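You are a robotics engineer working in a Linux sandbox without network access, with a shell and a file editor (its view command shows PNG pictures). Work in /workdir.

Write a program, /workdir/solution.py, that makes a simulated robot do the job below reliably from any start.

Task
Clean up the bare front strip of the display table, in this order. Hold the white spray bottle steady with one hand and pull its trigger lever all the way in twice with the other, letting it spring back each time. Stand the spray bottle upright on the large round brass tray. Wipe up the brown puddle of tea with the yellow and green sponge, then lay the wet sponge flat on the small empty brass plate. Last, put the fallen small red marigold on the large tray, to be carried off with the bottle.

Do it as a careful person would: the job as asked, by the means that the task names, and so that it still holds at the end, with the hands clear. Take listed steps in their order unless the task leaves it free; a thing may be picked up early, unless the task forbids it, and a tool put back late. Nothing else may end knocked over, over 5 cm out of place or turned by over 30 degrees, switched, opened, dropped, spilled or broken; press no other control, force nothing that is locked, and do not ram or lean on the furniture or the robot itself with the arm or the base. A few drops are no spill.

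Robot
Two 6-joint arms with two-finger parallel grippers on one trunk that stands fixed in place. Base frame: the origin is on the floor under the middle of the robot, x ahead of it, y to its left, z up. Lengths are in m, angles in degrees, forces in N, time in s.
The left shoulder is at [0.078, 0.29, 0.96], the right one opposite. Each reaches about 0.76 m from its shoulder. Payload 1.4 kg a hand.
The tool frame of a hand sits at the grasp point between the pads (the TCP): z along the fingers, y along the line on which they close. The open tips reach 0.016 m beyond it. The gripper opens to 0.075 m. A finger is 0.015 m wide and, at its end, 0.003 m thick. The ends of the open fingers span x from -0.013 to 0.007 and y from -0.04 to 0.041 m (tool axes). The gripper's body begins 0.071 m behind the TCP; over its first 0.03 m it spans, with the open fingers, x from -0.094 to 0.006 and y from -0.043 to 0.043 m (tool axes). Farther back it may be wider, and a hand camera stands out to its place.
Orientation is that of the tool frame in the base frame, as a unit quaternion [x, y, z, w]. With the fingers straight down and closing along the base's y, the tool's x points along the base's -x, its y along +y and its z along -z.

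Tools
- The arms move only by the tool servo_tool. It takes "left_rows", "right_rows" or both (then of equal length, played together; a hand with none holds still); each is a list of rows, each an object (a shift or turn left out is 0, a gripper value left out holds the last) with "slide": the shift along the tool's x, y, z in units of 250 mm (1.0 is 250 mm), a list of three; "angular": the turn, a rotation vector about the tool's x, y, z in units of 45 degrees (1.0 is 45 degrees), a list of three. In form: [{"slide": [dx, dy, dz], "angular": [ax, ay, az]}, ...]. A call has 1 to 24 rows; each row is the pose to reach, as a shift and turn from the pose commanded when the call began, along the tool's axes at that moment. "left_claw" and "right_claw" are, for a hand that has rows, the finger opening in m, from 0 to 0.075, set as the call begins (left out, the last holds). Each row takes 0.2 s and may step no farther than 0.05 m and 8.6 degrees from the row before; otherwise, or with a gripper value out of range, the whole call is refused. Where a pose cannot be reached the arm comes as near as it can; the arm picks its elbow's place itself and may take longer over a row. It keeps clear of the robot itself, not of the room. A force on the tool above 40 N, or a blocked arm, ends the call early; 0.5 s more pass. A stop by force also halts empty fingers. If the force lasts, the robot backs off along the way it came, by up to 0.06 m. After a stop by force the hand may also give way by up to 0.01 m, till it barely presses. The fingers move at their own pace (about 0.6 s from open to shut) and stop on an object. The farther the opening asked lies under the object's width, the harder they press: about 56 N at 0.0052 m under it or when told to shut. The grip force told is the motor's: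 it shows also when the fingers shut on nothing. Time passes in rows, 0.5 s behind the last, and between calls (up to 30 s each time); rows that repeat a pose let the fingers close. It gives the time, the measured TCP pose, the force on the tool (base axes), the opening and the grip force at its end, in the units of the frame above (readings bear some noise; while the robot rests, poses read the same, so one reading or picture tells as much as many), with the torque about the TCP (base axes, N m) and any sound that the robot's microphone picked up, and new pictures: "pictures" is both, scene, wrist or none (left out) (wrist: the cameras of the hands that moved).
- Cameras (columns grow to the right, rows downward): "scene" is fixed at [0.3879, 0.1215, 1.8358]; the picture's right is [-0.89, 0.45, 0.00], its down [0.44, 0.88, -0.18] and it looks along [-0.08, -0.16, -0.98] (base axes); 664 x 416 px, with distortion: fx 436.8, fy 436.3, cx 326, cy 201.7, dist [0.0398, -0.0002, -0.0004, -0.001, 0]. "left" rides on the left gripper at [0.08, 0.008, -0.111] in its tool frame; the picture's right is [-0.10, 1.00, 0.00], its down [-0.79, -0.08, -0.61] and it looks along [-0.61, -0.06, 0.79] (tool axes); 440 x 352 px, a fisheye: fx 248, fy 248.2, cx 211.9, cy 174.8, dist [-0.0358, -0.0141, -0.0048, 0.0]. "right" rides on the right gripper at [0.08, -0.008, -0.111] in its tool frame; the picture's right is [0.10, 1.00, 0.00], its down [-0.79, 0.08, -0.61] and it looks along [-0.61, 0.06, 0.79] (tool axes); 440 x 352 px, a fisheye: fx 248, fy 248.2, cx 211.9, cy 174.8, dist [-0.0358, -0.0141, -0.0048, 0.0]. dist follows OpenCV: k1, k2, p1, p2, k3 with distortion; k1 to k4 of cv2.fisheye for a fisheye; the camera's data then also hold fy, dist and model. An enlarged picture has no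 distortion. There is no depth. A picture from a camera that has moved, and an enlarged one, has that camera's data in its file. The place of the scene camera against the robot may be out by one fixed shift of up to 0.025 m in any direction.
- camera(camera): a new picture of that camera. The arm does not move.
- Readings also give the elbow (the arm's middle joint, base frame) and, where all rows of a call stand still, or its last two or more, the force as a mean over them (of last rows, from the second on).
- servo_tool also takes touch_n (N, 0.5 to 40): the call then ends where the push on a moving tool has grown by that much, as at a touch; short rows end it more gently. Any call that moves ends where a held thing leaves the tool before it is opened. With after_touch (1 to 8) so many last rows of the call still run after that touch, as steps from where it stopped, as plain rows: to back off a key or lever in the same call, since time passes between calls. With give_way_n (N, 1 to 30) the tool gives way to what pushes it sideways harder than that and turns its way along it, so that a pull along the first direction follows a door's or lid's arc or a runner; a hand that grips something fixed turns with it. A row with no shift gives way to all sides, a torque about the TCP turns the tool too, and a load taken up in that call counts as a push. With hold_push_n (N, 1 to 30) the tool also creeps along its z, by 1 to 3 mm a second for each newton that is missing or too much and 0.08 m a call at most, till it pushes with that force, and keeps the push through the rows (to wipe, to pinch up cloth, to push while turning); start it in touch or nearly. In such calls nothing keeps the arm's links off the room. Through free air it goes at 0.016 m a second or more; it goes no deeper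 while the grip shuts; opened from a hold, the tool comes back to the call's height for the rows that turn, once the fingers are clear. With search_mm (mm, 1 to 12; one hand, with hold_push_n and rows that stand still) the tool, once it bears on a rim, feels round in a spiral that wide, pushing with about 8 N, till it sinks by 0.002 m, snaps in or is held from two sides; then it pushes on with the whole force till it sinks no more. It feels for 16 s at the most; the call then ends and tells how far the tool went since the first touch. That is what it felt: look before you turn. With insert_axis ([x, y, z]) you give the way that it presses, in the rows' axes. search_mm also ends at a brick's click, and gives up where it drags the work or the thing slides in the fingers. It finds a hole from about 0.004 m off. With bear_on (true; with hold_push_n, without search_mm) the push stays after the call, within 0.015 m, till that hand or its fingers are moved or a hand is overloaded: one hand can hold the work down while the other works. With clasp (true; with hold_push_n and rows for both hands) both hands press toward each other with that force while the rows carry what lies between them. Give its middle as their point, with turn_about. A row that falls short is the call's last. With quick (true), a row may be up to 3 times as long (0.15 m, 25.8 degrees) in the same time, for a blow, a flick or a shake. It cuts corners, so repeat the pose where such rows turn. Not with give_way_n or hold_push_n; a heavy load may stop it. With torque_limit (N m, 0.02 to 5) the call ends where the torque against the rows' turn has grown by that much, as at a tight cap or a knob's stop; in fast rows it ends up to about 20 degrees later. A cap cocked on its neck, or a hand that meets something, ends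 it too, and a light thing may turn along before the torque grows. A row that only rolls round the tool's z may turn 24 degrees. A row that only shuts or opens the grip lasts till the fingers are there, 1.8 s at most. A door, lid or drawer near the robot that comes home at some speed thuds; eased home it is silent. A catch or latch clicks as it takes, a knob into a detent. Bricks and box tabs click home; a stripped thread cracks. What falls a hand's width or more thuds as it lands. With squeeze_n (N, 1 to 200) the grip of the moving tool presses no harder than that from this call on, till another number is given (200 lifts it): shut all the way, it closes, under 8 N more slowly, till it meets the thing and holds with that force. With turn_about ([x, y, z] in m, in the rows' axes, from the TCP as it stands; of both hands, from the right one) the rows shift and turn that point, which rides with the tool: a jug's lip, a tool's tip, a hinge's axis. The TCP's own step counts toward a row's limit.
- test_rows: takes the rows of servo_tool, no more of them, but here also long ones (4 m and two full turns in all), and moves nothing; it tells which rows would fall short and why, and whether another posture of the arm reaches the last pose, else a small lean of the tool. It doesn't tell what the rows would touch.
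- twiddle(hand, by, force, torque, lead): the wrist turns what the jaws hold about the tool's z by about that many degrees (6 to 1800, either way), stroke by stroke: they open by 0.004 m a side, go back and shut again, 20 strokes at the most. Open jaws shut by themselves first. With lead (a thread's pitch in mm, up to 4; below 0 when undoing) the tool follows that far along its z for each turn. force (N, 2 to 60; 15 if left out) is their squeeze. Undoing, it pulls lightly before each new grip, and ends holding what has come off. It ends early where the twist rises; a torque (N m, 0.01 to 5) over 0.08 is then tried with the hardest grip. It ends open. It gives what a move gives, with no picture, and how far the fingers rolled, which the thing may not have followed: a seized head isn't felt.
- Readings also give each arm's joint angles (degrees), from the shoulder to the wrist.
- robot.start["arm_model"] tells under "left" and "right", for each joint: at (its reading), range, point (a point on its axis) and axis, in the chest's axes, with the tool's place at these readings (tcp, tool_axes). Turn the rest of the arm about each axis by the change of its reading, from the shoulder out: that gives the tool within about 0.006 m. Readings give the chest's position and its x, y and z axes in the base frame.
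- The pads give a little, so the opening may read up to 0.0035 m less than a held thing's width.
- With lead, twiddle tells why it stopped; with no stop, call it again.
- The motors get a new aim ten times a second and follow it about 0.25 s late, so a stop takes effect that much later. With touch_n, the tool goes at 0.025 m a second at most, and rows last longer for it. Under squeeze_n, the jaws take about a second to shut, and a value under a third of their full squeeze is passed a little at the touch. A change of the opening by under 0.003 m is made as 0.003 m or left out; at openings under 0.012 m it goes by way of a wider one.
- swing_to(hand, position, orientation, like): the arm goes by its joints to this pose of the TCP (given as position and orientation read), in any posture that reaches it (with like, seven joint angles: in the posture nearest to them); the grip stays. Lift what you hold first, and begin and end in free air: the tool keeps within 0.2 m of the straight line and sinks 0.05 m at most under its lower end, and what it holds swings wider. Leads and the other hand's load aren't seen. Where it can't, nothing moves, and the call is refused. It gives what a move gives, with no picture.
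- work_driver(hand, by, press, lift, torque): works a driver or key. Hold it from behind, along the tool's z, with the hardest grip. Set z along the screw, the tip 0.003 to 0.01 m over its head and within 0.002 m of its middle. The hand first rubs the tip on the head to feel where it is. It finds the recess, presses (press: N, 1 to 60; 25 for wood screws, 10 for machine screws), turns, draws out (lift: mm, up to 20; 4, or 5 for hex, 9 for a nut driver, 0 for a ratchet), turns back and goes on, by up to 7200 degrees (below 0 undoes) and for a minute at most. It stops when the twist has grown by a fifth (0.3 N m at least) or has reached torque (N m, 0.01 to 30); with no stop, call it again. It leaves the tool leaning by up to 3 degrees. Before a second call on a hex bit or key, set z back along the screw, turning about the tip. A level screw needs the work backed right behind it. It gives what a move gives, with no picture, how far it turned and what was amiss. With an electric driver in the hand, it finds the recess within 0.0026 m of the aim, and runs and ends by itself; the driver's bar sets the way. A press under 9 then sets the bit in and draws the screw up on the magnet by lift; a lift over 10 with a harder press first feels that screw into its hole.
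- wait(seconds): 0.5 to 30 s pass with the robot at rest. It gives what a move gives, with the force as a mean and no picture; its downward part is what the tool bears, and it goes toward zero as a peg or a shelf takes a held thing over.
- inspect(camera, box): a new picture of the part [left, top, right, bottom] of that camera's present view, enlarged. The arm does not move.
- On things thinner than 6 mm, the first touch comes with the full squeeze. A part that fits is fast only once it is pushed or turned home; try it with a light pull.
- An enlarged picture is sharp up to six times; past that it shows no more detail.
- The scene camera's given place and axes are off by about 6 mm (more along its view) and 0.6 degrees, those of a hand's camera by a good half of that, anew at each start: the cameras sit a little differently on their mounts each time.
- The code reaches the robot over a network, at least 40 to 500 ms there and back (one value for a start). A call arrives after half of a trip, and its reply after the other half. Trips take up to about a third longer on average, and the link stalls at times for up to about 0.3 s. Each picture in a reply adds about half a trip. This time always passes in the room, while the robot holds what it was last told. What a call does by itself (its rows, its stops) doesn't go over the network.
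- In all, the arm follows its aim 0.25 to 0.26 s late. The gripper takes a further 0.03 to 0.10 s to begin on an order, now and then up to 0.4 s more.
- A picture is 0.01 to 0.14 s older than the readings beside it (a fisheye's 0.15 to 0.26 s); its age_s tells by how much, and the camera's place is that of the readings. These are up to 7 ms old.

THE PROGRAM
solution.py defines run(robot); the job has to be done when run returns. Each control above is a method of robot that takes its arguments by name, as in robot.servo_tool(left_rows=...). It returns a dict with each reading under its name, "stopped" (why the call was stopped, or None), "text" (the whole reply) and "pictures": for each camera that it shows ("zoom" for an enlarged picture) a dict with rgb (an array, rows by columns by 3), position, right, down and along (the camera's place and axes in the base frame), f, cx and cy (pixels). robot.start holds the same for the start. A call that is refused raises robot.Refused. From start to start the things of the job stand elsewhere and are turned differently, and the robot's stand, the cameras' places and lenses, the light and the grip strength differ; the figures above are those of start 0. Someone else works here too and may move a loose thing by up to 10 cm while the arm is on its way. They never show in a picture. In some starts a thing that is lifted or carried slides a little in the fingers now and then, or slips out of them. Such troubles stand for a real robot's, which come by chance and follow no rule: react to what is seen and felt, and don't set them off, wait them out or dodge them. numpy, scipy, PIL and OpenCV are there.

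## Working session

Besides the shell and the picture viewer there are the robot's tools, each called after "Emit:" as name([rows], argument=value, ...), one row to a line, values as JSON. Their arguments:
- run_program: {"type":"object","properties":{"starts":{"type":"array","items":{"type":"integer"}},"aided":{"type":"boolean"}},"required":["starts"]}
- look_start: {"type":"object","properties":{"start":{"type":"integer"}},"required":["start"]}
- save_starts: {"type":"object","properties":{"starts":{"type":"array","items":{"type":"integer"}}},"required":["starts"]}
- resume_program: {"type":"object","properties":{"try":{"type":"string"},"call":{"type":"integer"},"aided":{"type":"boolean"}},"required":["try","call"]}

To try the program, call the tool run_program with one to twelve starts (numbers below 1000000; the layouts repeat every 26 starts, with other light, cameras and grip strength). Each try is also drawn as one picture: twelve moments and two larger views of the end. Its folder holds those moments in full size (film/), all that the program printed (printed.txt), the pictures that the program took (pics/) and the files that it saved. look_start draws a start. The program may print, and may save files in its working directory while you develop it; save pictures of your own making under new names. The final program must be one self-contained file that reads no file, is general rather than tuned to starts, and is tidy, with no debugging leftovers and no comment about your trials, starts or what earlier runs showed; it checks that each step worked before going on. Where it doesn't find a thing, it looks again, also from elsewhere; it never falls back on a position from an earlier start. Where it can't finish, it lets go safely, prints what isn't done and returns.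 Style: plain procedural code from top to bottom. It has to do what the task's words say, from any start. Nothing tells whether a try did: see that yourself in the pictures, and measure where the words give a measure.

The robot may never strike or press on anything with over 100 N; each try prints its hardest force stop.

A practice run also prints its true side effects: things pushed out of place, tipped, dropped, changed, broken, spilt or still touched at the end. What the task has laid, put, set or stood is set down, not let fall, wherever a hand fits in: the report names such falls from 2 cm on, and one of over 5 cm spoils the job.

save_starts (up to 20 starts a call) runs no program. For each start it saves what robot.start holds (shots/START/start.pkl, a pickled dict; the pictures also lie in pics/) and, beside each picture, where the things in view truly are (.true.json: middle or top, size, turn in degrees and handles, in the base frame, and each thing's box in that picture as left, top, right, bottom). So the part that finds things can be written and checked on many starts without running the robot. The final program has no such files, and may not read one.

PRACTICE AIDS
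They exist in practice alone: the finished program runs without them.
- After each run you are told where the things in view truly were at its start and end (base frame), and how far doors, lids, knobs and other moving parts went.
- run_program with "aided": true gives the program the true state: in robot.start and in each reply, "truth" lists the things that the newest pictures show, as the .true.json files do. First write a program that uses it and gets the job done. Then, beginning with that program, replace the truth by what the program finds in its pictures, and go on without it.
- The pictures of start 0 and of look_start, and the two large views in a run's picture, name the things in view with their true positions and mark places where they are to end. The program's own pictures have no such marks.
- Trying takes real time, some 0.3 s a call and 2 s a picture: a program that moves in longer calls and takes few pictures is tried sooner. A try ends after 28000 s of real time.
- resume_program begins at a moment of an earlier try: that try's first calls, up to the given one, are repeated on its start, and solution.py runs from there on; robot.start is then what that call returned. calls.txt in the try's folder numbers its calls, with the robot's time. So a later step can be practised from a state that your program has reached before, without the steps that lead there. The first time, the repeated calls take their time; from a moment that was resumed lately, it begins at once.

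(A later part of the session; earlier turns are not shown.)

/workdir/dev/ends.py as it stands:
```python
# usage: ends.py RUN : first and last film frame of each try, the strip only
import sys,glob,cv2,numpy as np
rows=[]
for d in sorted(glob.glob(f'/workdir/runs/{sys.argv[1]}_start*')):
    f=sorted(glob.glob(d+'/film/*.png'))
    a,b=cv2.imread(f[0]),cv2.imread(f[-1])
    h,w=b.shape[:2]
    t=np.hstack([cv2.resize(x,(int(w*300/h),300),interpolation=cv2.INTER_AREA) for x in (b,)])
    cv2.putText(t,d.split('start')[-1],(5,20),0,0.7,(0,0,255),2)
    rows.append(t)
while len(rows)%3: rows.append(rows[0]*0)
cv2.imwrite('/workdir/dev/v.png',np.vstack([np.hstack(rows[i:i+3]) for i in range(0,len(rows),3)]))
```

```bash
cd /workdir; python3 dev/ends.py 067
```

```text
(no output)
```

View /workdir/dev/v.png

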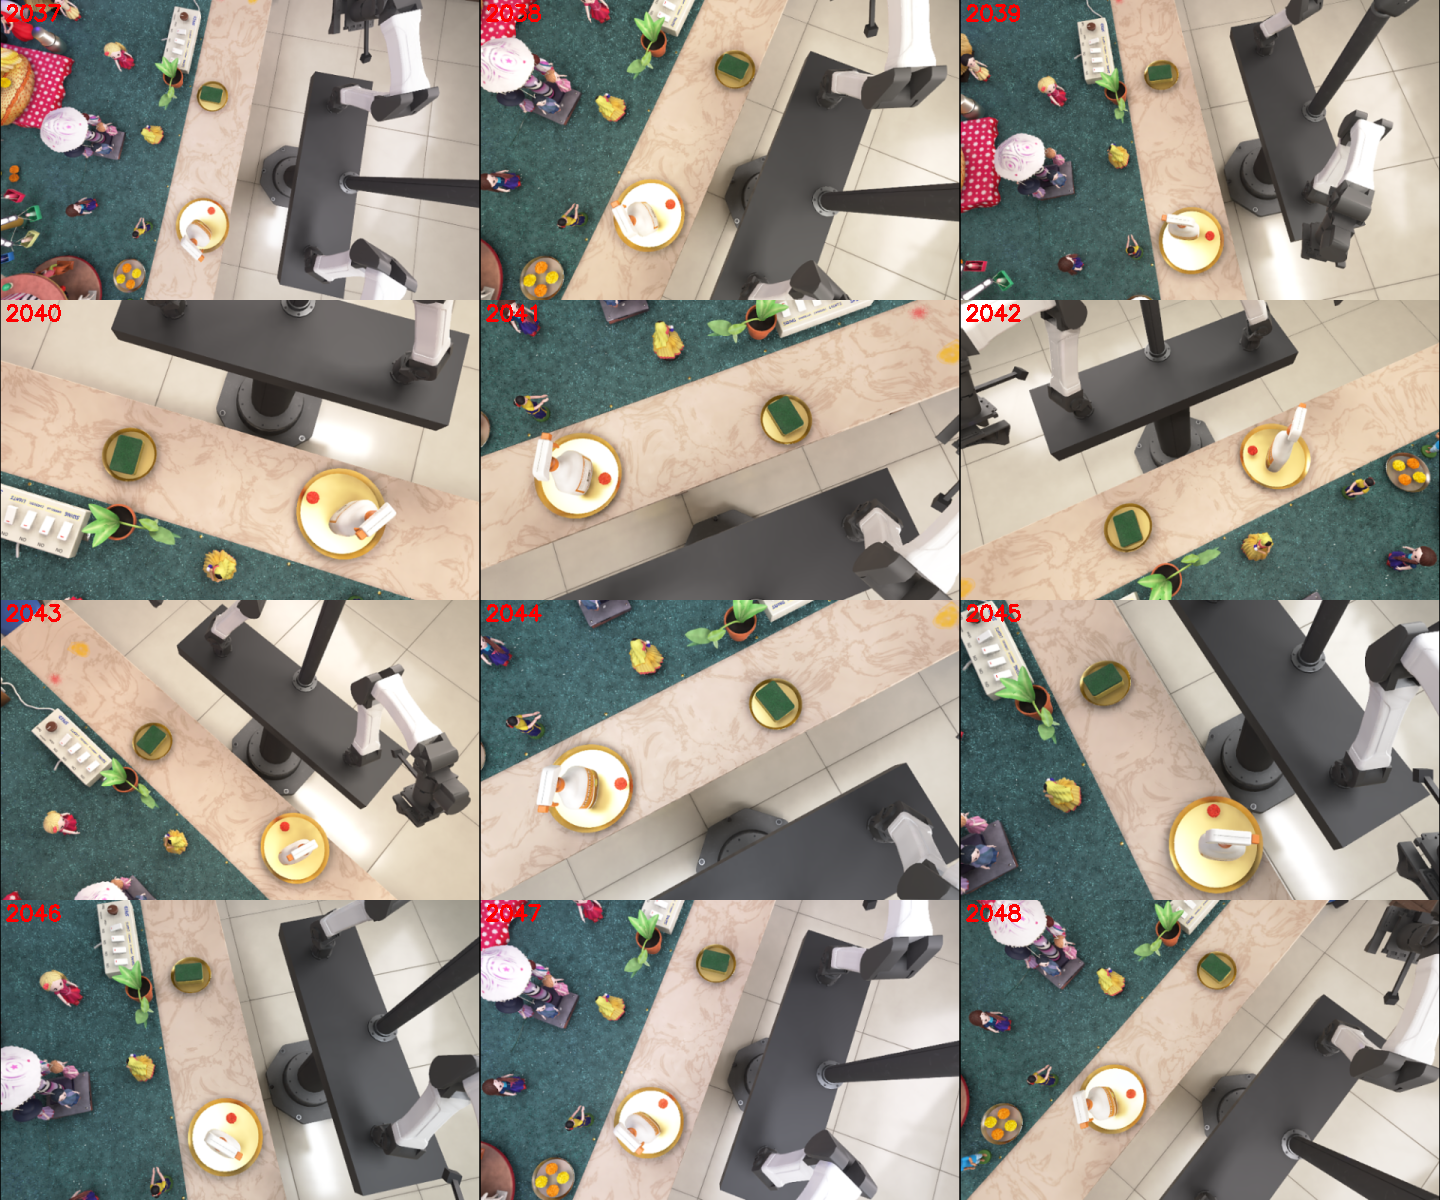

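Emit:
run_program(starts=[2049,2050,2051,2052,2053,2054,2055])

```text
start 2049: the program ran to its end; ended at 283 s after 164 calls; force stops 0; side effects: none; picture: runs/068_start2049/film.png
truly, at the start (base frame, m): spray bottle middle [0.601, -0.006, 0.885], turned 102.0 degrees; spray bottle trigger middle [0.608, -0.041, 0.975], turned to -0.0 degrees (shut 0.0, open 20.0); large brass tray middle [0.462, 0.255, 0.76], turned -94.0 degrees; sponge middle [0.41, -0.266, 0.766]; empty brass plate middle [0.569, -0.297, 0.758], turned 103.0 degrees; red marigold middle [0.561, 0.101, 0.762], turned -81.0 degrees
truly, at the end (base frame, m): spray bottle middle [0.473, 0.251, 0.889], turned 144.0 degrees; spray bottle trigger middle [0.503, 0.229, 0.979], turned to -0.0 degrees (shut 0.0, open 20.0); large brass tray middle [0.462, 0.255, 0.76], turned -94.0 degrees; sponge middle [0.569, -0.298, 0.77]; empty brass plate middle [0.569, -0.297, 0.758], turned 103.0 degrees; red marigold middle [0.415, 0.198, 0.766], turned -25.0 degrees
truly, parts that move: spray bottle trigger turns from 0 (shut) to 20 (open) degrees: -0 at the start, -0 to 20 on the way, -0 at the end; blue-frocked doll rider turns from -70 (shut) to 70 (open) degrees: -0 at the start, -0 to -0 on the way, -0 at the end; rose-frocked doll rider turns from -70 (shut) to 70 (open) degrees: -0 at the start, -0 to -0 on the way, -0 at the end; umbrella ride canopy turns from 0 (shut) to 360 (open) degrees: -0 at the start, -0 to -0 on the way, -0 at the end; purple-frocked doll's right arm turns from 0 (shut) to 130 (open) degrees: 2 at the start, 2 to 2 on the way, 2 at the end; purple-frocked doll's left arm turns from 0 (shut) to 130 (open) degrees: 8 at the start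, 8 to 8 on the way, 8 at the end; black-hatted doll rider turns from -70 (shut) to 70 (open) degrees: 0 at the start, 0 to 0 on the way, 0 at the end; floral-frocked doll rider turns from -70 (shut) to 70 (open) degrees: -0 at the start, -0 to -0 on the way, -0 at the end
The whole job is done.

start 2050: the program ran to its end; ended at 206 s after 157 calls; force stops 0; side effects: none; picture: runs/068_start2050/film.png
truly, at the start (base frame, m): spray bottle middle [0.526, -0.011, 0.885], turned 120.0 degrees; spray bottle trigger middle [0.544, -0.043, 0.975], turned to -0.0 degrees (shut 0.0, open 20.0); large brass tray middle [0.456, 0.369, 0.76], turned 176.0 degrees; sponge middle [0.377, -0.024, 0.766]; empty brass plate middle [0.506, -0.198, 0.758], turned 114.0 degrees; red marigold middle [0.524, 0.098, 0.762], turned -130.0 degrees
truly, at the end (base frame, m): spray bottle middle [0.458, 0.371, 0.889], turned 161.0 degrees; spray bottle trigger middle [0.493, 0.359, 0.979], turned to -0.0 degrees (shut 0.0, open 20.0); large brass tray middle [0.456, 0.369, 0.76], turned 176.0 degrees; sponge middle [0.51, -0.198, 0.77]; empty brass plate middle [0.506, -0.198, 0.758], turned 114.0 degrees; red marigold middle [0.429, 0.304, 0.766], turned -39.0 degrees
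truly, parts that move: spray bottle trigger turns from 0 (shut) to 20 (open) degrees: -0 at the start, -0 to 20 on the way, -0 at the end; blue-frocked doll rider turns from -70 (shut) to 70 (open) degrees: -0 at the start, -0 to -0 on the way, -0 at the end; rose-frocked doll rider turns from -70 (shut) to 70 (open) degrees: -0 at the start, -0 to -0 on the way, -0 at the end; umbrella ride canopy turns from 0 (shut) to 360 (open) degrees: -0 at the start, -0 to -0 on the way, -0 at the end; canopy tassel turns from -60 (shut) to 60 (open) degrees: 0 at the start, 0 to 0 on the way, 0 at the end; canopy tassel turns from -60 (shut) to 60 (open) degrees: 0 at the start, 0 to 0 on the way, 0 at the end; swing switch turns from 0 (shut) to 24 (open) degrees: -0 at the start, -0 to -0 on the way, -0 at the end; floral-frocked doll rider turns from -70 (shut) to 70 (open) degrees: -0 at the start, -0 to -0 on the way, -0 at the end
The whole job is done.

start 2051: the program ran to its end; ended at 245 s after 171 calls; force stops 0; side effects: none; picture: runs/068_start2051/film.png
truly, at the start (base frame, m): spray bottle middle [0.5, -0.038, 0.885], turned -90.0 degrees; spray bottle trigger middle [0.5, -0.001, 0.975], turned to -0.0 degrees (shut 0.0, open 20.0); large brass tray middle [0.432, 0.326, 0.76], turned -141.0 degrees; sponge middle [0.385, -0.043, 0.766]; empty brass plate middle [0.416, -0.26, 0.758], turned -18.0 degrees; red marigold middle [0.563, 0.04, 0.762], turned -111.0 degrees; carousel switch middle [0.674, -0.429, 0.802], turned to -0.0 degrees (shut 0.0, open 24.0); umbrella switch middle [0.674, -0.382, 0.802], turned to -0.0 degrees (shut 0.0, open 24.0); lights switch middle [0.675, -0.476, 0.802], turned to 24.0 degrees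 (shut 0.0, open 24.0)
truly, at the end (base frame, m): spray bottle middle [0.429, 0.333, 0.889], turned -25.0 degrees; spray bottle trigger middle [0.396, 0.348, 0.979], turned to -0.0 degrees (shut 0.0, open 20.0); large brass tray middle [0.432, 0.326, 0.76], turned -141.0 degrees; sponge middle [0.42, -0.261, 0.77]; empty brass plate middle [0.416, -0.26, 0.758], turned -18.0 degrees; red marigold middle [0.406, 0.258, 0.766], turned -42.0 degrees
truly, parts that move: spray bottle trigger turns from 0 (shut) to 20 (open) degrees: -0 at the start, -0 to 20 on the way, -0 at the end; carousel switch turns from 0 (shut) to 24 (open) degrees: -0 at the start, -0 to -0 on the way, -0 at the end; umbrella switch turns from 0 (shut) to 24 (open) degrees: -0 at the start, -0 to -0 on the way, -0 at the end; lights switch turns from 0 (shut) to 24 (open) degrees: 24 at the start, 24 to 24 on the way, 24 at the end; blue-frocked doll rider turns from -70 (shut) to 70 (open) degrees: -0 at the start, -0 to -0 on the way, -0 at the end; rose-frocked doll rider turns from -70 (shut) to 70 (open) degrees: -0 at the start, -0 to -0 on the way, -0 at the end; umbrella ride canopy turns from 0 (shut) to 360 (open) degrees: -0 at the start, -0 to -0 on the way, -0 at the end; canopy tassel turns from -60 (shut) to 60 (open) degrees: 0 at the start, 0 to 0 on the way, 0 at the end
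The whole job is done.

start 2052: the program ran to its end; ended at 304 s after 192 calls; force stops 0; side effects: none; picture: runs/068_start2052/film.png
truly, at the start (base frame, m): spray bottle middle [0.596, -0.125, 0.885], turned 16.0 degrees; spray bottle trigger middle [0.56, -0.135, 0.975], turned to -0.0 degrees (shut 0.0, open 20.0); large brass tray middle [0.494, 0.254, 0.76], turned 91.0 degrees; sponge middle [0.44, -0.096, 0.766]; empty brass plate middle [0.475, -0.286, 0.758], turned -41.0 degrees; red marigold middle [0.65, 0.013, 0.762], turned -105.0 degrees
truly, at the end (base frame, m): spray bottle middle [0.497, 0.272, 0.889], turned -33.0 degrees; spray bottle trigger middle [0.467, 0.292, 0.979], turned to -0.0 degrees (shut 0.0, open 20.0); large brass tray middle [0.494, 0.254, 0.76], turned 91.0 degrees; sponge middle [0.481, -0.287, 0.77]; empty brass plate middle [0.475, -0.286, 0.758], turned -41.0 degrees; red marigold middle [0.473, 0.201, 0.766], turned -18.0 degrees
truly, parts that move: spray bottle trigger turns from 0 (shut) to 20 (open) degrees: -0 at the start, -0 to 20 on the way, -0 at the end; swing switch turns from 0 (shut) to 24 (open) degrees: -0 at the start, -0 to -0 on the way, -0 at the end; umbrella switch turns from 0 (shut) to 24 (open) degrees: -0 at the start, -0 to -0 on the way, -0 at the end; canopy tassel turns from -60 (shut) to 60 (open) degrees: 0 at the start, 0 to 0 on the way, 0 at the end; rose-frocked doll rider turns from -70 (shut) to 70 (open) degrees: -0 at the start, -0 to -0 on the way, -0 at the end; blonde doll's right arm turns from 0 (shut) to 130 (open) degrees: 61.5 at the start, 61.5 to 61.5 on the way, 61.5 at the end; blonde doll's left arm turns from 0 (shut) to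 130 (open) degrees: 6 at the start, 6 to 6 on the way, 6 at the end; blue-frocked doll rider turns from -70 (shut) to 70 (open) degrees: -0 at the start, -0 to -0 on the way, -0 at the end
The whole job is done.

start 2053: the program ran to its end; ended at 287 s after 187 calls; force stops 0; side effects: none; picture: runs/068_start2053/film.png
truly, at the start (base frame, m): spray bottle middle [0.578, -0.109, 0.885], turned -160.0 degrees; spray bottle trigger middle [0.613, -0.097, 0.975], turned to -0.0 degrees (shut 0.0, open 20.0); large brass tray middle [0.475, 0.253, 0.76], turned -65.0 degrees; sponge middle [0.406, -0.076, 0.766]; empty brass plate middle [0.553, -0.313, 0.758], turned 35.0 degrees; red marigold middle [0.563, 0.007, 0.762], turned 142.0 degrees
truly, at the end (base frame, m): spray bottle middle [0.49, 0.264, 0.889], turned 145.0 degrees; spray bottle trigger middle [0.52, 0.242, 0.979], turned to -0.0 degrees (shut 0.0, open 20.0); large brass tray middle [0.475, 0.253, 0.76], turned -65.0 degrees; sponge middle [0.557, -0.315, 0.77]; empty brass plate middle [0.553, -0.313, 0.758], turned 35.0 degrees; red marigold middle [0.45, 0.184, 0.766], turned -128.0 degrees
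truly, parts that move: spray bottle trigger turns from 0 (shut) to 20 (open) degrees: -0 at the start, -0 to 20 on the way, -0 at the end; swing switch turns from 0 (shut) to 24 (open) degrees: -0 at the start, -0 to -0 on the way, -0 at the end; umbrella switch turns from 0 (shut) to 24 (open) degrees: -0 at the start, -0 to -0 on the way, -0 at the end; canopy tassel turns from -60 (shut) to 60 (open) degrees: 0 at the start, 0 to 0 on the way, 0 at the end; rose-frocked doll rider turns from -70 (shut) to 70 (open) degrees: -0 at the start, -0 to -0 on the way, -0 at the end; blue-frocked doll rider turns from -70 (shut) to 70 (open) degrees: -0 at the start, -0 to -0 on the way, -0 at the end; canopy tassel turns from -60 (shut) to 60 (open) degrees: 0 at the start, 0 to 0 on the way, 0 at the end; umbrella ride canopy turns from 0 (shut) to 360 (open) degrees: -0 at the start, -0 to -0 on the way, -0 at the end
The whole job is done.

start 2054: the program ran to its end; ended at 288 s after 208 calls; force stops 0; side effects: none; picture: runs/068_start2054/film.png
truly, at the start (base frame, m): spray bottle middle [0.498, -0.168, 0.885], turned -98.0 degrees; spray bottle trigger middle [0.503, -0.131, 0.975], turned to -0.0 degrees (shut 0.0, open 20.0); large brass tray middle [0.441, 0.246, 0.76], turned 166.0 degrees; sponge middle [0.392, -0.143, 0.766]; empty brass plate middle [0.41, -0.361, 0.758], turned -59.0 degrees; red marigold middle [0.413, 0.058, 0.762], turned -113.0 degrees
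truly, at the end (base frame, m): spray bottle middle [0.448, 0.252, 0.889], turned -37.0 degrees; large brass tray middle [0.441, 0.246, 0.76], turned 166.0 degrees; sponge middle [0.48, -0.38, 0.77]; empty brass plate middle [0.475, -0.378, 0.758], turned -58.0 degrees; red marigold middle [0.388, 0.191, 0.766], turned -20.0 degrees
truly, parts that move: spray bottle trigger turns from 0 (shut) to 20 (open) degrees: -0 at the start, -0 to 20 on the way, -0 at the end; blue-frocked doll rider turns from -70 (shut) to 70 (open) degrees: -0 at the start, -0 to -0 on the way, -0 at the end; rose-frocked doll rider turns from -70 (shut) to 70 (open) degrees: -0 at the start, -0 to -0 on the way, -0 at the end; umbrella ride canopy turns from 0 (shut) to 360 (open) degrees: -0 at the start, -0 to -0 on the way, -0 at the end; canopy tassel turns from -60 (shut) to 60 (open) degrees: 0 at the start, 0 to 0 on the way, 0 at the end; canopy tassel turns from -60 (shut) to 60 (open) degrees: 0 at the start, 0 to 0 on the way, 0 at the end; canopy tassel turns from -60 (shut) to 60 (open) degrees: 0 at the start, 0 to 0 on the way, 0 at the end; swing switch turns from 0 (shut) to 24 (open) degrees: -0 at the start, -0 to -0 on the way, -0 at the end
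The whole job is done.

start 2055: the program ran to its end; ended at 230 s after 166 calls; force stops 0; side effects: none; picture: runs/068_start2055/film.png
truly, at the start (base frame, m): spray bottle middle [0.516, -0.032, 0.885], turned 122.0 degrees; spray bottle trigger middle [0.536, -0.063, 0.975], turned to -0.0 degrees (shut 0.0, open 20.0); large brass tray middle [0.445, 0.386, 0.76], turned -81.0 degrees; sponge middle [0.38, -0.042, 0.766]; empty brass plate middle [0.477, -0.212, 0.758], turned 128.0 degrees; red marigold middle [0.513, 0.09, 0.762], turned -176.0 degrees; carousel switch middle [0.674, -0.429, 0.802], turned to -0.0 degrees (shut 0.0, open 24.0); umbrella switch middle [0.674, -0.382, 0.802], turned to -0.0 degrees (shut 0.0, open 24.0); yellow sari doll middle [0.666, 0.051, 0.841], turned 90.0 degrees; lights switch middle [0.675, -0.476, 0.802], turned to 24.0 degrees (shut 0.0, open 24.0); swing switch middle [0.674, -0.335, 0.802], turned to -0.0 degrees (shut 0.0, open 24.0)
truly, at the end (base frame, m): spray bottle middle [0.45, 0.384, 0.889], turned 163.0 degrees; spray bottle trigger middle [0.485, 0.373, 0.979], turned to -0.0 degrees (shut 0.0, open 20.0); large brass tray middle [0.445, 0.386, 0.76], turned -81.0 degrees; sponge middle [0.482, -0.212, 0.77]; empty brass plate middle [0.477, -0.212, 0.758], turned 128.0 degrees; red marigold middle [0.421, 0.315, 0.766], turned -83.0 degrees
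truly, parts that move: spray bottle trigger turns from 0 (shut) to 20 (open) degrees: -0 at the start, -0 to 20 on the way, -0 at the end; carousel switch turns from 0 (shut) to 24 (open) degrees: -0 at the start, -0 to -0 on the way, -0 at the end; umbrella switch turns from 0 (shut) to 24 (open) degrees: -0 at the start, -0 to -0 on the way, -0 at the end; lights switch turns from 0 (shut) to 24 (open) degrees: 24 at the start, 24 to 24 on the way, 24 at the end; swing switch turns from 0 (shut) to 24 (open) degrees: -0 at the start, -0 to -0 on the way, -0 at the end; blue-frocked doll rider turns from -70 (shut) to 70 (open) degrees: -0 at the start, -0 to -0 on the way, -0 at the end; rose-frocked doll rider turns from -70 (shut) to 70 (open) degrees: -0 at the start, -0 to -0 on the way, -0 at the end; umbrella ride canopy turns from 0 (shut) to 360 (open) degrees: -0 at the start, -0 to -0 on the way, -0 at the end
The whole job is done.
```

Emit:
run_program(starts=[2056,2057,2058,2059,2060,2061,2062])

```text
start 2056: the program ran to its end; ended at 230 s after 176 calls; force stops 0; side effects: none; picture: runs/069_start2056/film.png
truly, at the start (base frame, m): spray bottle middle [0.563, -0.089, 0.885], turned -89.0 degrees; spray bottle trigger middle [0.563, -0.053, 0.975], turned to -0.0 degrees (shut 0.0, open 20.0); large brass tray middle [0.508, 0.255, 0.76], turned -93.0 degrees; sponge middle [0.462, -0.109, 0.766]; empty brass plate middle [0.453, -0.306, 0.758], turned -73.0 degrees; red marigold middle [0.546, 0.08, 0.762], turned -132.0 degrees; yellow sari doll middle [0.695, 0.051, 0.841], turned 90.0 degrees
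truly, at the end (base frame, m): spray bottle middle [0.507, 0.264, 0.889], turned -36.0 degrees; spray bottle trigger middle [0.478, 0.286, 0.979], turned to -0.0 degrees (shut 0.0, open 20.0); large brass tray middle [0.508, 0.255, 0.76], turned -93.0 degrees; sponge middle [0.453, -0.306, 0.77]; empty brass plate middle [0.453, -0.306, 0.758], turned -73.0 degrees; red marigold middle [0.476, 0.184, 0.766], turned -43.0 degrees
truly, parts that move: spray bottle trigger turns from 0 (shut) to 20 (open) degrees: -0 at the start, -0 to 20 on the way, -0 at the end; rose-frocked doll rider turns from -70 (shut) to 70 (open) degrees: -0 at the start, -0 to -0 on the way, -0 at the end; blue-frocked doll rider turns from -70 (shut) to 70 (open) degrees: -0 at the start, -0 to -0 on the way, -0 at the end; canopy tassel turns from -60 (shut) to 60 (open) degrees: 0 at the start, 0 to 0 on the way, 0 at the end; swing switch turns from 0 (shut) to 24 (open) degrees: -0 at the start, -0 to -0 on the way, -0 at the end; umbrella ride canopy turns from 0 (shut) to 360 (open) degrees: -0 at the start, -0 to -0 on the way, -0 at the end; canopy tassel turns from -60 (shut) to 60 (open) degrees: 0 at the start, 0 to 0 on the way, 0 at the end; canopy tassel turns from -60 (shut) to 60 (open) degrees: 0 at the start, 0 to 0 on the way, 0 at the end
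The whole job is done.

start 2057: the program ran to its end; ended at 249 s after 161 calls; force stops 0; side effects: none; picture: runs/069_start2057/film.png
truly, at the start (base frame, m): spray bottle middle [0.518, -0.091, 0.885], turned 104.0 degrees; spray bottle trigger middle [0.526, -0.126, 0.975], turned to -0.0 degrees (shut 0.0, open 20.0); large brass tray middle [0.416, 0.31, 0.76], turned -125.0 degrees; sponge middle [0.339, -0.102, 0.766]; empty brass plate middle [0.415, -0.256, 0.758], turned -83.0 degrees; red marigold middle [0.503, 0.066, 0.762], turned -167.0 degrees; yellow sari doll middle [0.665, 0.001, 0.841], turned 90.0 degrees
truly, at the end (base frame, m): spray bottle middle [0.425, 0.307, 0.889], turned 157.0 degrees; spray bottle trigger middle [0.459, 0.293, 0.979], turned to -0.0 degrees (shut 0.0, open 20.0); large brass tray middle [0.416, 0.31, 0.76], turned -125.0 degrees; sponge middle [0.413, -0.255, 0.77]; empty brass plate middle [0.415, -0.256, 0.758], turned -83.0 degrees; red marigold middle [0.388, 0.24, 0.766], turned -75.0 degrees
truly, parts that move: spray bottle trigger turns from 0 (shut) to 20 (open) degrees: -0 at the start, -0 to 20 on the way, -0 at the end; blue-frocked doll rider turns from -70 (shut) to 70 (open) degrees: -0 at the start, -0 to -0 on the way, -0 at the end; rose-frocked doll rider turns from -70 (shut) to 70 (open) degrees: -0 at the start, -0 to -0 on the way, -0 at the end; umbrella ride canopy turns from 0 (shut) to 360 (open) degrees: -0 at the start, -0 to -0 on the way, -0 at the end; canopy tassel turns from -60 (shut) to 60 (open) degrees: 0 at the start, 0 to 0 on the way, 0 at the end; swing switch turns from 0 (shut) to 24 (open) degrees: -0 at the start, -0 to -0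 on the way, -0 at the end; floral-frocked doll rider turns from -70 (shut) to 70 (open) degrees: -0 at the start, -0 to -0 on the way, -0 at the end; canopy tassel turns from -60 (shut) to 60 (open) degrees: 0 at the start, 0 to 0 on the way, 0 at the end
The whole job is done.

start 2058: the program ran to its end; ended at 308 s after 194 calls; force stops 0; side effects: none; picture: runs/069_start2058/film.png
truly, at the start (base frame, m): spray bottle middle [0.55, -0.138, 0.885], turned -90.0 degrees; spray bottle trigger middle [0.55, -0.101, 0.975], turned to -0.0 degrees (shut 0.0, open 20.0); large brass tray middle [0.464, 0.232, 0.76], turned 72.0 degrees; sponge middle [0.425, -0.141, 0.766]; empty brass plate middle [0.434, -0.304, 0.758], turned -110.0 degrees; red marigold middle [0.579, 0.015, 0.762], turned 11.0 degrees
truly, at the end (base frame, m): spray bottle middle [0.476, 0.25, 0.889], turned 144.0 degrees; spray bottle trigger middle [0.506, 0.229, 0.979], turned to -0.0 degrees (shut 0.0, open 20.0); large brass tray middle [0.464, 0.232, 0.76], turned 72.0 degrees; sponge middle [0.474, -0.379, 0.77]; empty brass plate middle [0.472, -0.38, 0.758], turned -110.0 degrees; red marigold middle [0.436, 0.167, 0.766], turned 98.0 degrees
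truly, parts that move: spray bottle trigger turns from 0 (shut) to 20 (open) degrees: -0 at the start, -0 to 20 on the way, -0 at the end; swing switch turns from 0 (shut) to 24 (open) degrees: -0 at the start, -0 to -0 on the way, -0 at the end; umbrella switch turns from 0 (shut) to 24 (open) degrees: -0 at the start, -0 to -0 on the way, -0 at the end; carousel switch turns from 0 (shut) to 24 (open) degrees: -0 at the start, -0 to -0 on the way, -0 at the end; blonde doll's left arm turns from 0 (shut) to 130 (open) degrees: 6 at the start, 6 to 6 on the way, 6 at the end; blonde doll's right arm turns from 0 (shut) to 130 (open) degrees: 61.5 at the start, 61.5 to 61.5 on the way, 61.5 at the end; lights switch turns from 0 (shut) to 24 (open) degrees: 24 at the start, 24 to 24 on the way, 24 at the end; rose-frocked doll rider turns from -70 (shut) to 70 (open) degrees: -0 at the start, -0 to -0 on the way, -0 at the end
The whole job is done.

start 2059: the program ran to its end; ended at 252 s after 179 calls; force stops 0; side effects: none; picture: runs/069_start2059/film.png
truly, at the start (base frame, m): spray bottle middle [0.525, -0.03, 0.885], turned -78.0 degrees; spray bottle trigger middle [0.518, 0.006, 0.975], turned to -0.0 degrees (shut 0.0, open 20.0); large brass tray middle [0.464, 0.348, 0.76], turned 98.0 degrees; sponge middle [0.344, -0.047, 0.766]; empty brass plate middle [0.472, -0.207, 0.758], turned -112.0 degrees; red marigold middle [0.498, 0.08, 0.762], turned 121.0 degrees; yellow sari doll middle [0.662, 0.051, 0.841], turned 90.0 degrees; carousel switch middle [0.674, -0.429, 0.802], turned to -0.0 degrees (shut 0.0, open 24.0); umbrella switch middle [0.674, -0.382, 0.802], turned to -0.0 degrees (shut 0.0, open 24.0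); lights switch middle [0.676, -0.476, 0.802], turned to 24.0 degrees (shut 0.0, open 24.0); swing switch middle [0.674, -0.335, 0.802], turned to -0.0 degrees (shut 0.0, open 24.0)
truly, at the end (base frame, m): spray bottle middle [0.459, 0.359, 0.889], turned -24.0 degrees; spray bottle trigger middle [0.426, 0.373, 0.979], turned to -0.0 degrees (shut 0.0, open 20.0); large brass tray middle [0.464, 0.348, 0.76], turned 98.0 degrees; sponge middle [0.48, -0.207, 0.77]; empty brass plate middle [0.472, -0.207, 0.758], turned -112.0 degrees; red marigold middle [0.438, 0.281, 0.766], turned -155.0 degrees
truly, parts that move: spray bottle trigger turns from 0 (shut) to 20 (open) degrees: -0 at the start, -0 to 20 on the way, -0 at the end; carousel switch turns from 0 (shut) to 24 (open) degrees: -0 at the start, -0 to -0 on the way, -0 at the end; umbrella switch turns from 0 (shut) to 24 (open) degrees: -0 at the start, -0 to -0 on the way, -0 at the end; lights switch turns from 0 (shut) to 24 (open) degrees: 24 at the start, 24 to 24 on the way, 24 at the end; swing switch turns from 0 (shut) to 24 (open) degrees: -0 at the start, -0 to -0 on the way, -0 at the end; blue-frocked doll rider turns from -70 (shut) to 70 (open) degrees: -0 at the start, -0 to -0 on the way, -0 at the end; rose-frocked doll rider turns from -70 (shut) to 70 (open) degrees: -0 at the start, -0 to -0 on the way, -0 at the end; canopy tassel turns from -60 (shut) to 60 (open) degrees: 0 at the start, 0 to 0 on the way, 0 at the end
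The whole job is done.

start 2060: the program ran to its end; ended at 268 s after 171 calls; force stops 0; side effects: none; picture: runs/069_start2060/film.png
truly, at the start (base frame, m): spray bottle middle [0.473, -0.026, 0.885], turned 29.0 degrees; spray bottle trigger middle [0.441, -0.044, 0.975], turned to -0.0 degrees (shut 0.0, open 20.0); large brass tray middle [0.415, 0.302, 0.76], turned -3.0 degrees; sponge middle [0.355, -0.05, 0.766]; empty brass plate middle [0.416, -0.277, 0.758], turned 169.0 degrees; red marigold middle [0.466, 0.141, 0.762], turned -131.0 degrees; carousel switch middle [0.624, -0.429, 0.802], turned to -0.0 degrees (shut 0.0, open 24.0); umbrella switch middle [0.624, -0.382, 0.802], turned to -0.0 degrees (shut 0.0, open 24.0); lights switch middle [0.625, -0.476, 0.802], turned to 24.0 degrees (shut 0.0, open 24.0); swing switch middle [0.624, -0.335, 0.802], turned to -0.0 degrees (shut 0.0, open 24.0); speed dial middle [0.625, -0.543, 0.813], turned to 60.0 degrees (shut 0.0, open 120.0); yellow sari doll middle [0.642, 0.018, 0.841], turned 90.0 degrees; small potted plant middle [0.623, -0.197, 0.825], turned -90.0 degrees; clay dancer figurine middle [0.591, 0.387, 0.823], turned 2.0 degrees
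truly, at the end (base frame, m): spray bottle middle [0.423, 0.316, 0.889], turned -27.0 degrees; spray bottle trigger middle [0.391, 0.333, 0.979], turned to -0.0 degrees (shut 0.0, open 20.0); large brass tray middle [0.415, 0.302, 0.76], turned -3.0 degrees; sponge middle [0.422, -0.276, 0.77]; empty brass plate middle [0.416, -0.277, 0.758], turned 169.0 degrees; red marigold middle [0.382, 0.229, 0.766], turned -51.0 degrees
truly, parts that move: spray bottle trigger turns from 0 (shut) to 20 (open) degrees: -0 at the start, -0 to 20 on the way, -0 at the end; carousel switch turns from 0 (shut) to 24 (open) degrees: -0 at the start, -0 to -0 on the way, -0 at the end; umbrella switch turns from 0 (shut) to 24 (open) degrees: -0 at the start, -0 to -0 on the way, -0 at the end; lights switch turns from 0 (shut) to 24 (open) degrees: 24 at the start, 24 to 24 on the way, 24 at the end; swing switch turns from 0 (shut) to 24 (open) degrees: -0 at the start, -0 to -0 on the way, -0 at the end; speed dial turns from 0 (shut) to 120 (open) degrees: 60 at the start, 60 to 60 on the way, 60 at the end; rose-frocked doll rider turns from -70 (shut) to 70 (open) degrees: -0 at the start, -0 to -0 on the way, -0 at the end; canopy tassel turns from -60 (shut) to 60 (open) degrees: 0 at the start, 0 to 0 on the way, -0 at the end
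The whole job is done.

start 2061: the program ran to its end; ended at 245 s after 195 calls; force stops 0; side effects: none; picture: runs/069_start2061/film.png
truly, at the start (base frame, m): spray bottle middle [0.585, -0.014, 0.885], turned -160.0 degrees; spray bottle trigger middle [0.62, -0.002, 0.975], turned to -0.0 degrees (shut 0.0, open 20.0); large brass tray middle [0.489, 0.353, 0.76], turned -178.0 degrees; sponge middle [0.402, -0.05, 0.766]; empty brass plate middle [0.494, -0.235, 0.758], turned -177.0 degrees; red marigold middle [0.591, 0.116, 0.762], turned -50.0 degrees
truly, at the end (base frame, m): spray bottle middle [0.504, 0.355, 0.889], turned 157.0 degrees; large brass tray middle [0.489, 0.353, 0.76], turned -178.0 degrees; sponge middle [0.496, -0.233, 0.77]; empty brass plate middle [0.494, -0.235, 0.758], turned -177.0 degrees; red marigold middle [0.463, 0.286, 0.766], turned 42.0 degrees
truly, parts that move: spray bottle trigger turns from 0 (shut) to 20 (open) degrees: -0 at the start, -0 to 20 on the way, -0 at the end; swing switch turns from 0 (shut) to 24 (open) degrees: -0 at the start, -0 to -0 on the way, -0 at the end; rose-frocked doll rider turns from -70 (shut) to 70 (open) degrees: -0 at the start, -0 to -0 on the way, -0 at the end; blue-frocked doll rider turns from -70 (shut) to 70 (open) degrees: -0 at the start, -0 to -0 on the way, -0 at the end; canopy tassel turns from -60 (shut) to 60 (open) degrees: 0 at the start, 0 to 0 on the way, 0 at the end; umbrella ride canopy turns from 0 (shut) to 360 (open) degrees: -0 at the start, -0 to -0 on the way, -0 at the end; floral-frocked doll rider turns from -70 (shut) to 70 (open) degrees: -0 at the start, -0 to -0 on the way, -0 at the end; black-hatted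 doll rider turns from -70 (shut) to 70 (open) degrees: 0 at the start, 0 to 0 on the way, 0 at the end
The whole job is done.

start 2062: the program ran to its end; ended at 239 s after 156 calls; force stops 0; side effects: none; picture: runs/069_start2062/film.png
truly, at the start (base frame, m): spray bottle middle [0.491, -0.059, 0.885], turned -162.0 degrees; spray bottle trigger middle [0.526, -0.048, 0.975], turned to -0.0 degrees (shut 0.0, open 20.0); large brass tray middle [0.472, 0.261, 0.76], turned -86.0 degrees; sponge middle [0.344, -0.056, 0.766]; empty brass plate middle [0.368, -0.281, 0.758], turned 166.0 degrees; red marigold middle [0.552, 0.07, 0.762], turned -179.0 degrees; yellow sari doll middle [0.648, 0.051, 0.841], turned 90.0 degrees
truly, at the end (base frame, m): spray bottle middle [0.492, 0.288, 0.889], turned 145.0 degrees; spray bottle trigger middle [0.522, 0.267, 0.979], turned to -0.0 degrees (shut 0.0, open 20.0); large brass tray middle [0.472, 0.261, 0.76], turned -86.0 degrees; sponge middle [0.369, -0.282, 0.77]; empty brass plate middle [0.368, -0.281, 0.758], turned 166.0 degrees; red marigold middle [0.462, 0.201, 0.766], turned -124.0 degrees
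truly, parts that move: spray bottle trigger turns from 0 (shut) to 20 (open) degrees: -0 at the start, -0 to 20 on the way, -0 at the end; swing switch turns from 0 (shut) to 24 (open) degrees: -0 at the start, -0 to -0 on the way, -0 at the end; umbrella switch turns from 0 (shut) to 24 (open) degrees: -0 at the start, -0 to -0 on the way, -0 at the end; canopy tassel turns from -60 (shut) to 60 (open) degrees: 0 at the start, 0 to 0 on the way, 0 at the end; rose-frocked doll rider turns from -70 (shut) to 70 (open) degrees: -0 at the start, -0 to -0 on the way, -0 at the end; blue-frocked doll rider turns from -70 (shut) to 70 (open) degrees: -0 at the start, -0 to -0 on the way, -0 at the end; blonde doll's right arm turns from 0 (shut) to 130 (open) degrees: 61.5 at the start, 61.5 to 61.5 on the way, 61.5 at the end; umbrella ride canopy turns from 0 (shut) to 360 (open) degrees: -0 at the start, -0 to -0 on the way, -0 at the end
The whole job is done.
```

```bash
cd /workdir; cat dev/ends.py; python3 dev/ends.py "06[89]"; ls runs/068_start2054/pics | tr '\n' ' '; ls runs/068_start2054/film; cat runs/068_start2054/pics/$(ls runs/068_start2054/pics | grep json | head -1)
```

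```text
# usage: ends.py RUN : first and last film frame of each try, the strip only
import sys,glob,cv2,numpy as np
rows=[]
for d in sorted(glob.glob(f'/workdir/runs/{sys.argv[1]}_start*')):
    f=sorted(glob.glob(d+'/film/*.png'))
    a,b=cv2.imread(f[0]),cv2.imread(f[-1])
    h,w=b.shape[:2]
    t=np.hstack([cv2.resize(x,(int(w*300/h),300),interpolation=cv2.INTER_AREA) for x in (b,)])
    cv2.putText(t,d.split('start')[-1],(5,20),0,0.7,(0,0,255),2)
    rows.append(t)
while len(rows)%3: rows.append(rows[0]*0)
cv2.imwrite('/workdir/dev/v.png',np.vstack([np.hstack(rows[i:i+3]) for i in range(0,len(rows),3)]))
000_left.json 000_left.png 000_right.json 000_right.png 000_scene.json 000_scene.png 004_left.json 004_left.png 006_left.json 006_left.png 010_right.json 010_right.png 012_right.json 012_right.png 014_scene.json 014_scene.png 015_scene.json 015_scene.png 016_scene.json 016_scene.png 017_zoom.json 017_zoom.png 018_scene.json 018_scene.png 022_scene.json 022_scene.png 023_scene.json 023_scene.png 024_zoom.json 024_zoom.png 025_left.json 025_left.png 026_zoom.json 026_zoom.png 028_left.json 028_left.png 029_zoom.json 029_zoom.png 037_right.json 037_right.png 039_zoom.json 039_zoom.png 043_right.json 043_right.png 044_zoom.json 044_zoom.png 047_right.json 047_right.png 048_zoom.json 048_zoom.png 054_right.json 054_right.png 055_zoom.json 055_zoom.png 059_right.json 059_right.png 060_zoom.json 060_zoom.png 065_scene.json 065_scene.png 068_scene.json 068_scene.png 075_scene.json 075_scene.png 076_scene.json 076_scene.png 077_zoom.json 077_zoom.png 078_scene.json 078_scene.png 079_scene.json 079_scene.png 080_scene.json 080_scene.png 081_scene.json 081_scene.png 082_scene.json 082_scene.png 086_right.json 086_right.png 089_scene.json 089_scene.png 091_scene.json 091_scene.png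 092_scene.json 092_scene.png 093_scene.json 093_scene.png 097_right.json 097_right.png 100_right.json 100_right.png 105_right.json 105_right.png 126_scene.json 126_scene.png 127_zoom.json 127_zoom.png 138_scene.json 138_scene.png 139_zoom.json 139_zoom.png 141_right.json 141_right.png 149_scene.json 149_scene.png 150_scene.json 150_scene.png 151_scene.json 151_scene.png 153_right.json 153_right.png 156_right.json 156_right.png 160_right.json 160_right.png 169_right.json 169_right.png 172_right.json 172_right.png 182_scene.json 182_scene.png 183_scene.json 183_scene.png 184_scene.json 184_scene.png 185_scene.json 185_scene.png 186_scene.json 186_scene.png 187_zoom.json 187_zoom.png 188_scene.json 188_scene.png 191_left.json 191_left.png 194_left.json 194_left.png 199_left.json 199_left.png 210_left.json 210_left.png 221_scene.json 221_scene.png 222_scene.json 222_scene.png 223_scene.json 223_scene.png 224_zoom.json 224_zoom.png 225_scene.json 225_scene.png 226_scene.json 226_scene.png 227_scene.json 227_scene.png 228_zoom.json 228_zoom.png 229_scene.json 229_scene.png 230_scene.json 230_scene.png 231_scene.json 231_scene.png 232_scene.json 232_scene.png 233_scene.json 233_scene.png 234_scene.json 234_scene.png 235_zoom.json 235_zoom.png 236_scene.json 236_scene.png 00_0s.png
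01_27s.png
02_68s.png
03_96s.png
04_122s.png
05_193s.png
06_228s.png
07_229s.png
08_275s.png
09_281s.png
10_284s.png
11_288s.png
{"position": [0.1778, 0.0982, 1.1269], "right": [0.0989, 0.9951, -0.0012], "down": [0.783, -0.077, 0.6173], "along": [0.6142, -0.0619, -0.7868], "f": 248.0, "cx": 211.9, "cy": 174.8, "fy": 248.2, "dist": [-0.0358, -0.0141, -0.0048, 0.0], "model": "fisheye", "age_s": 0.18}
```

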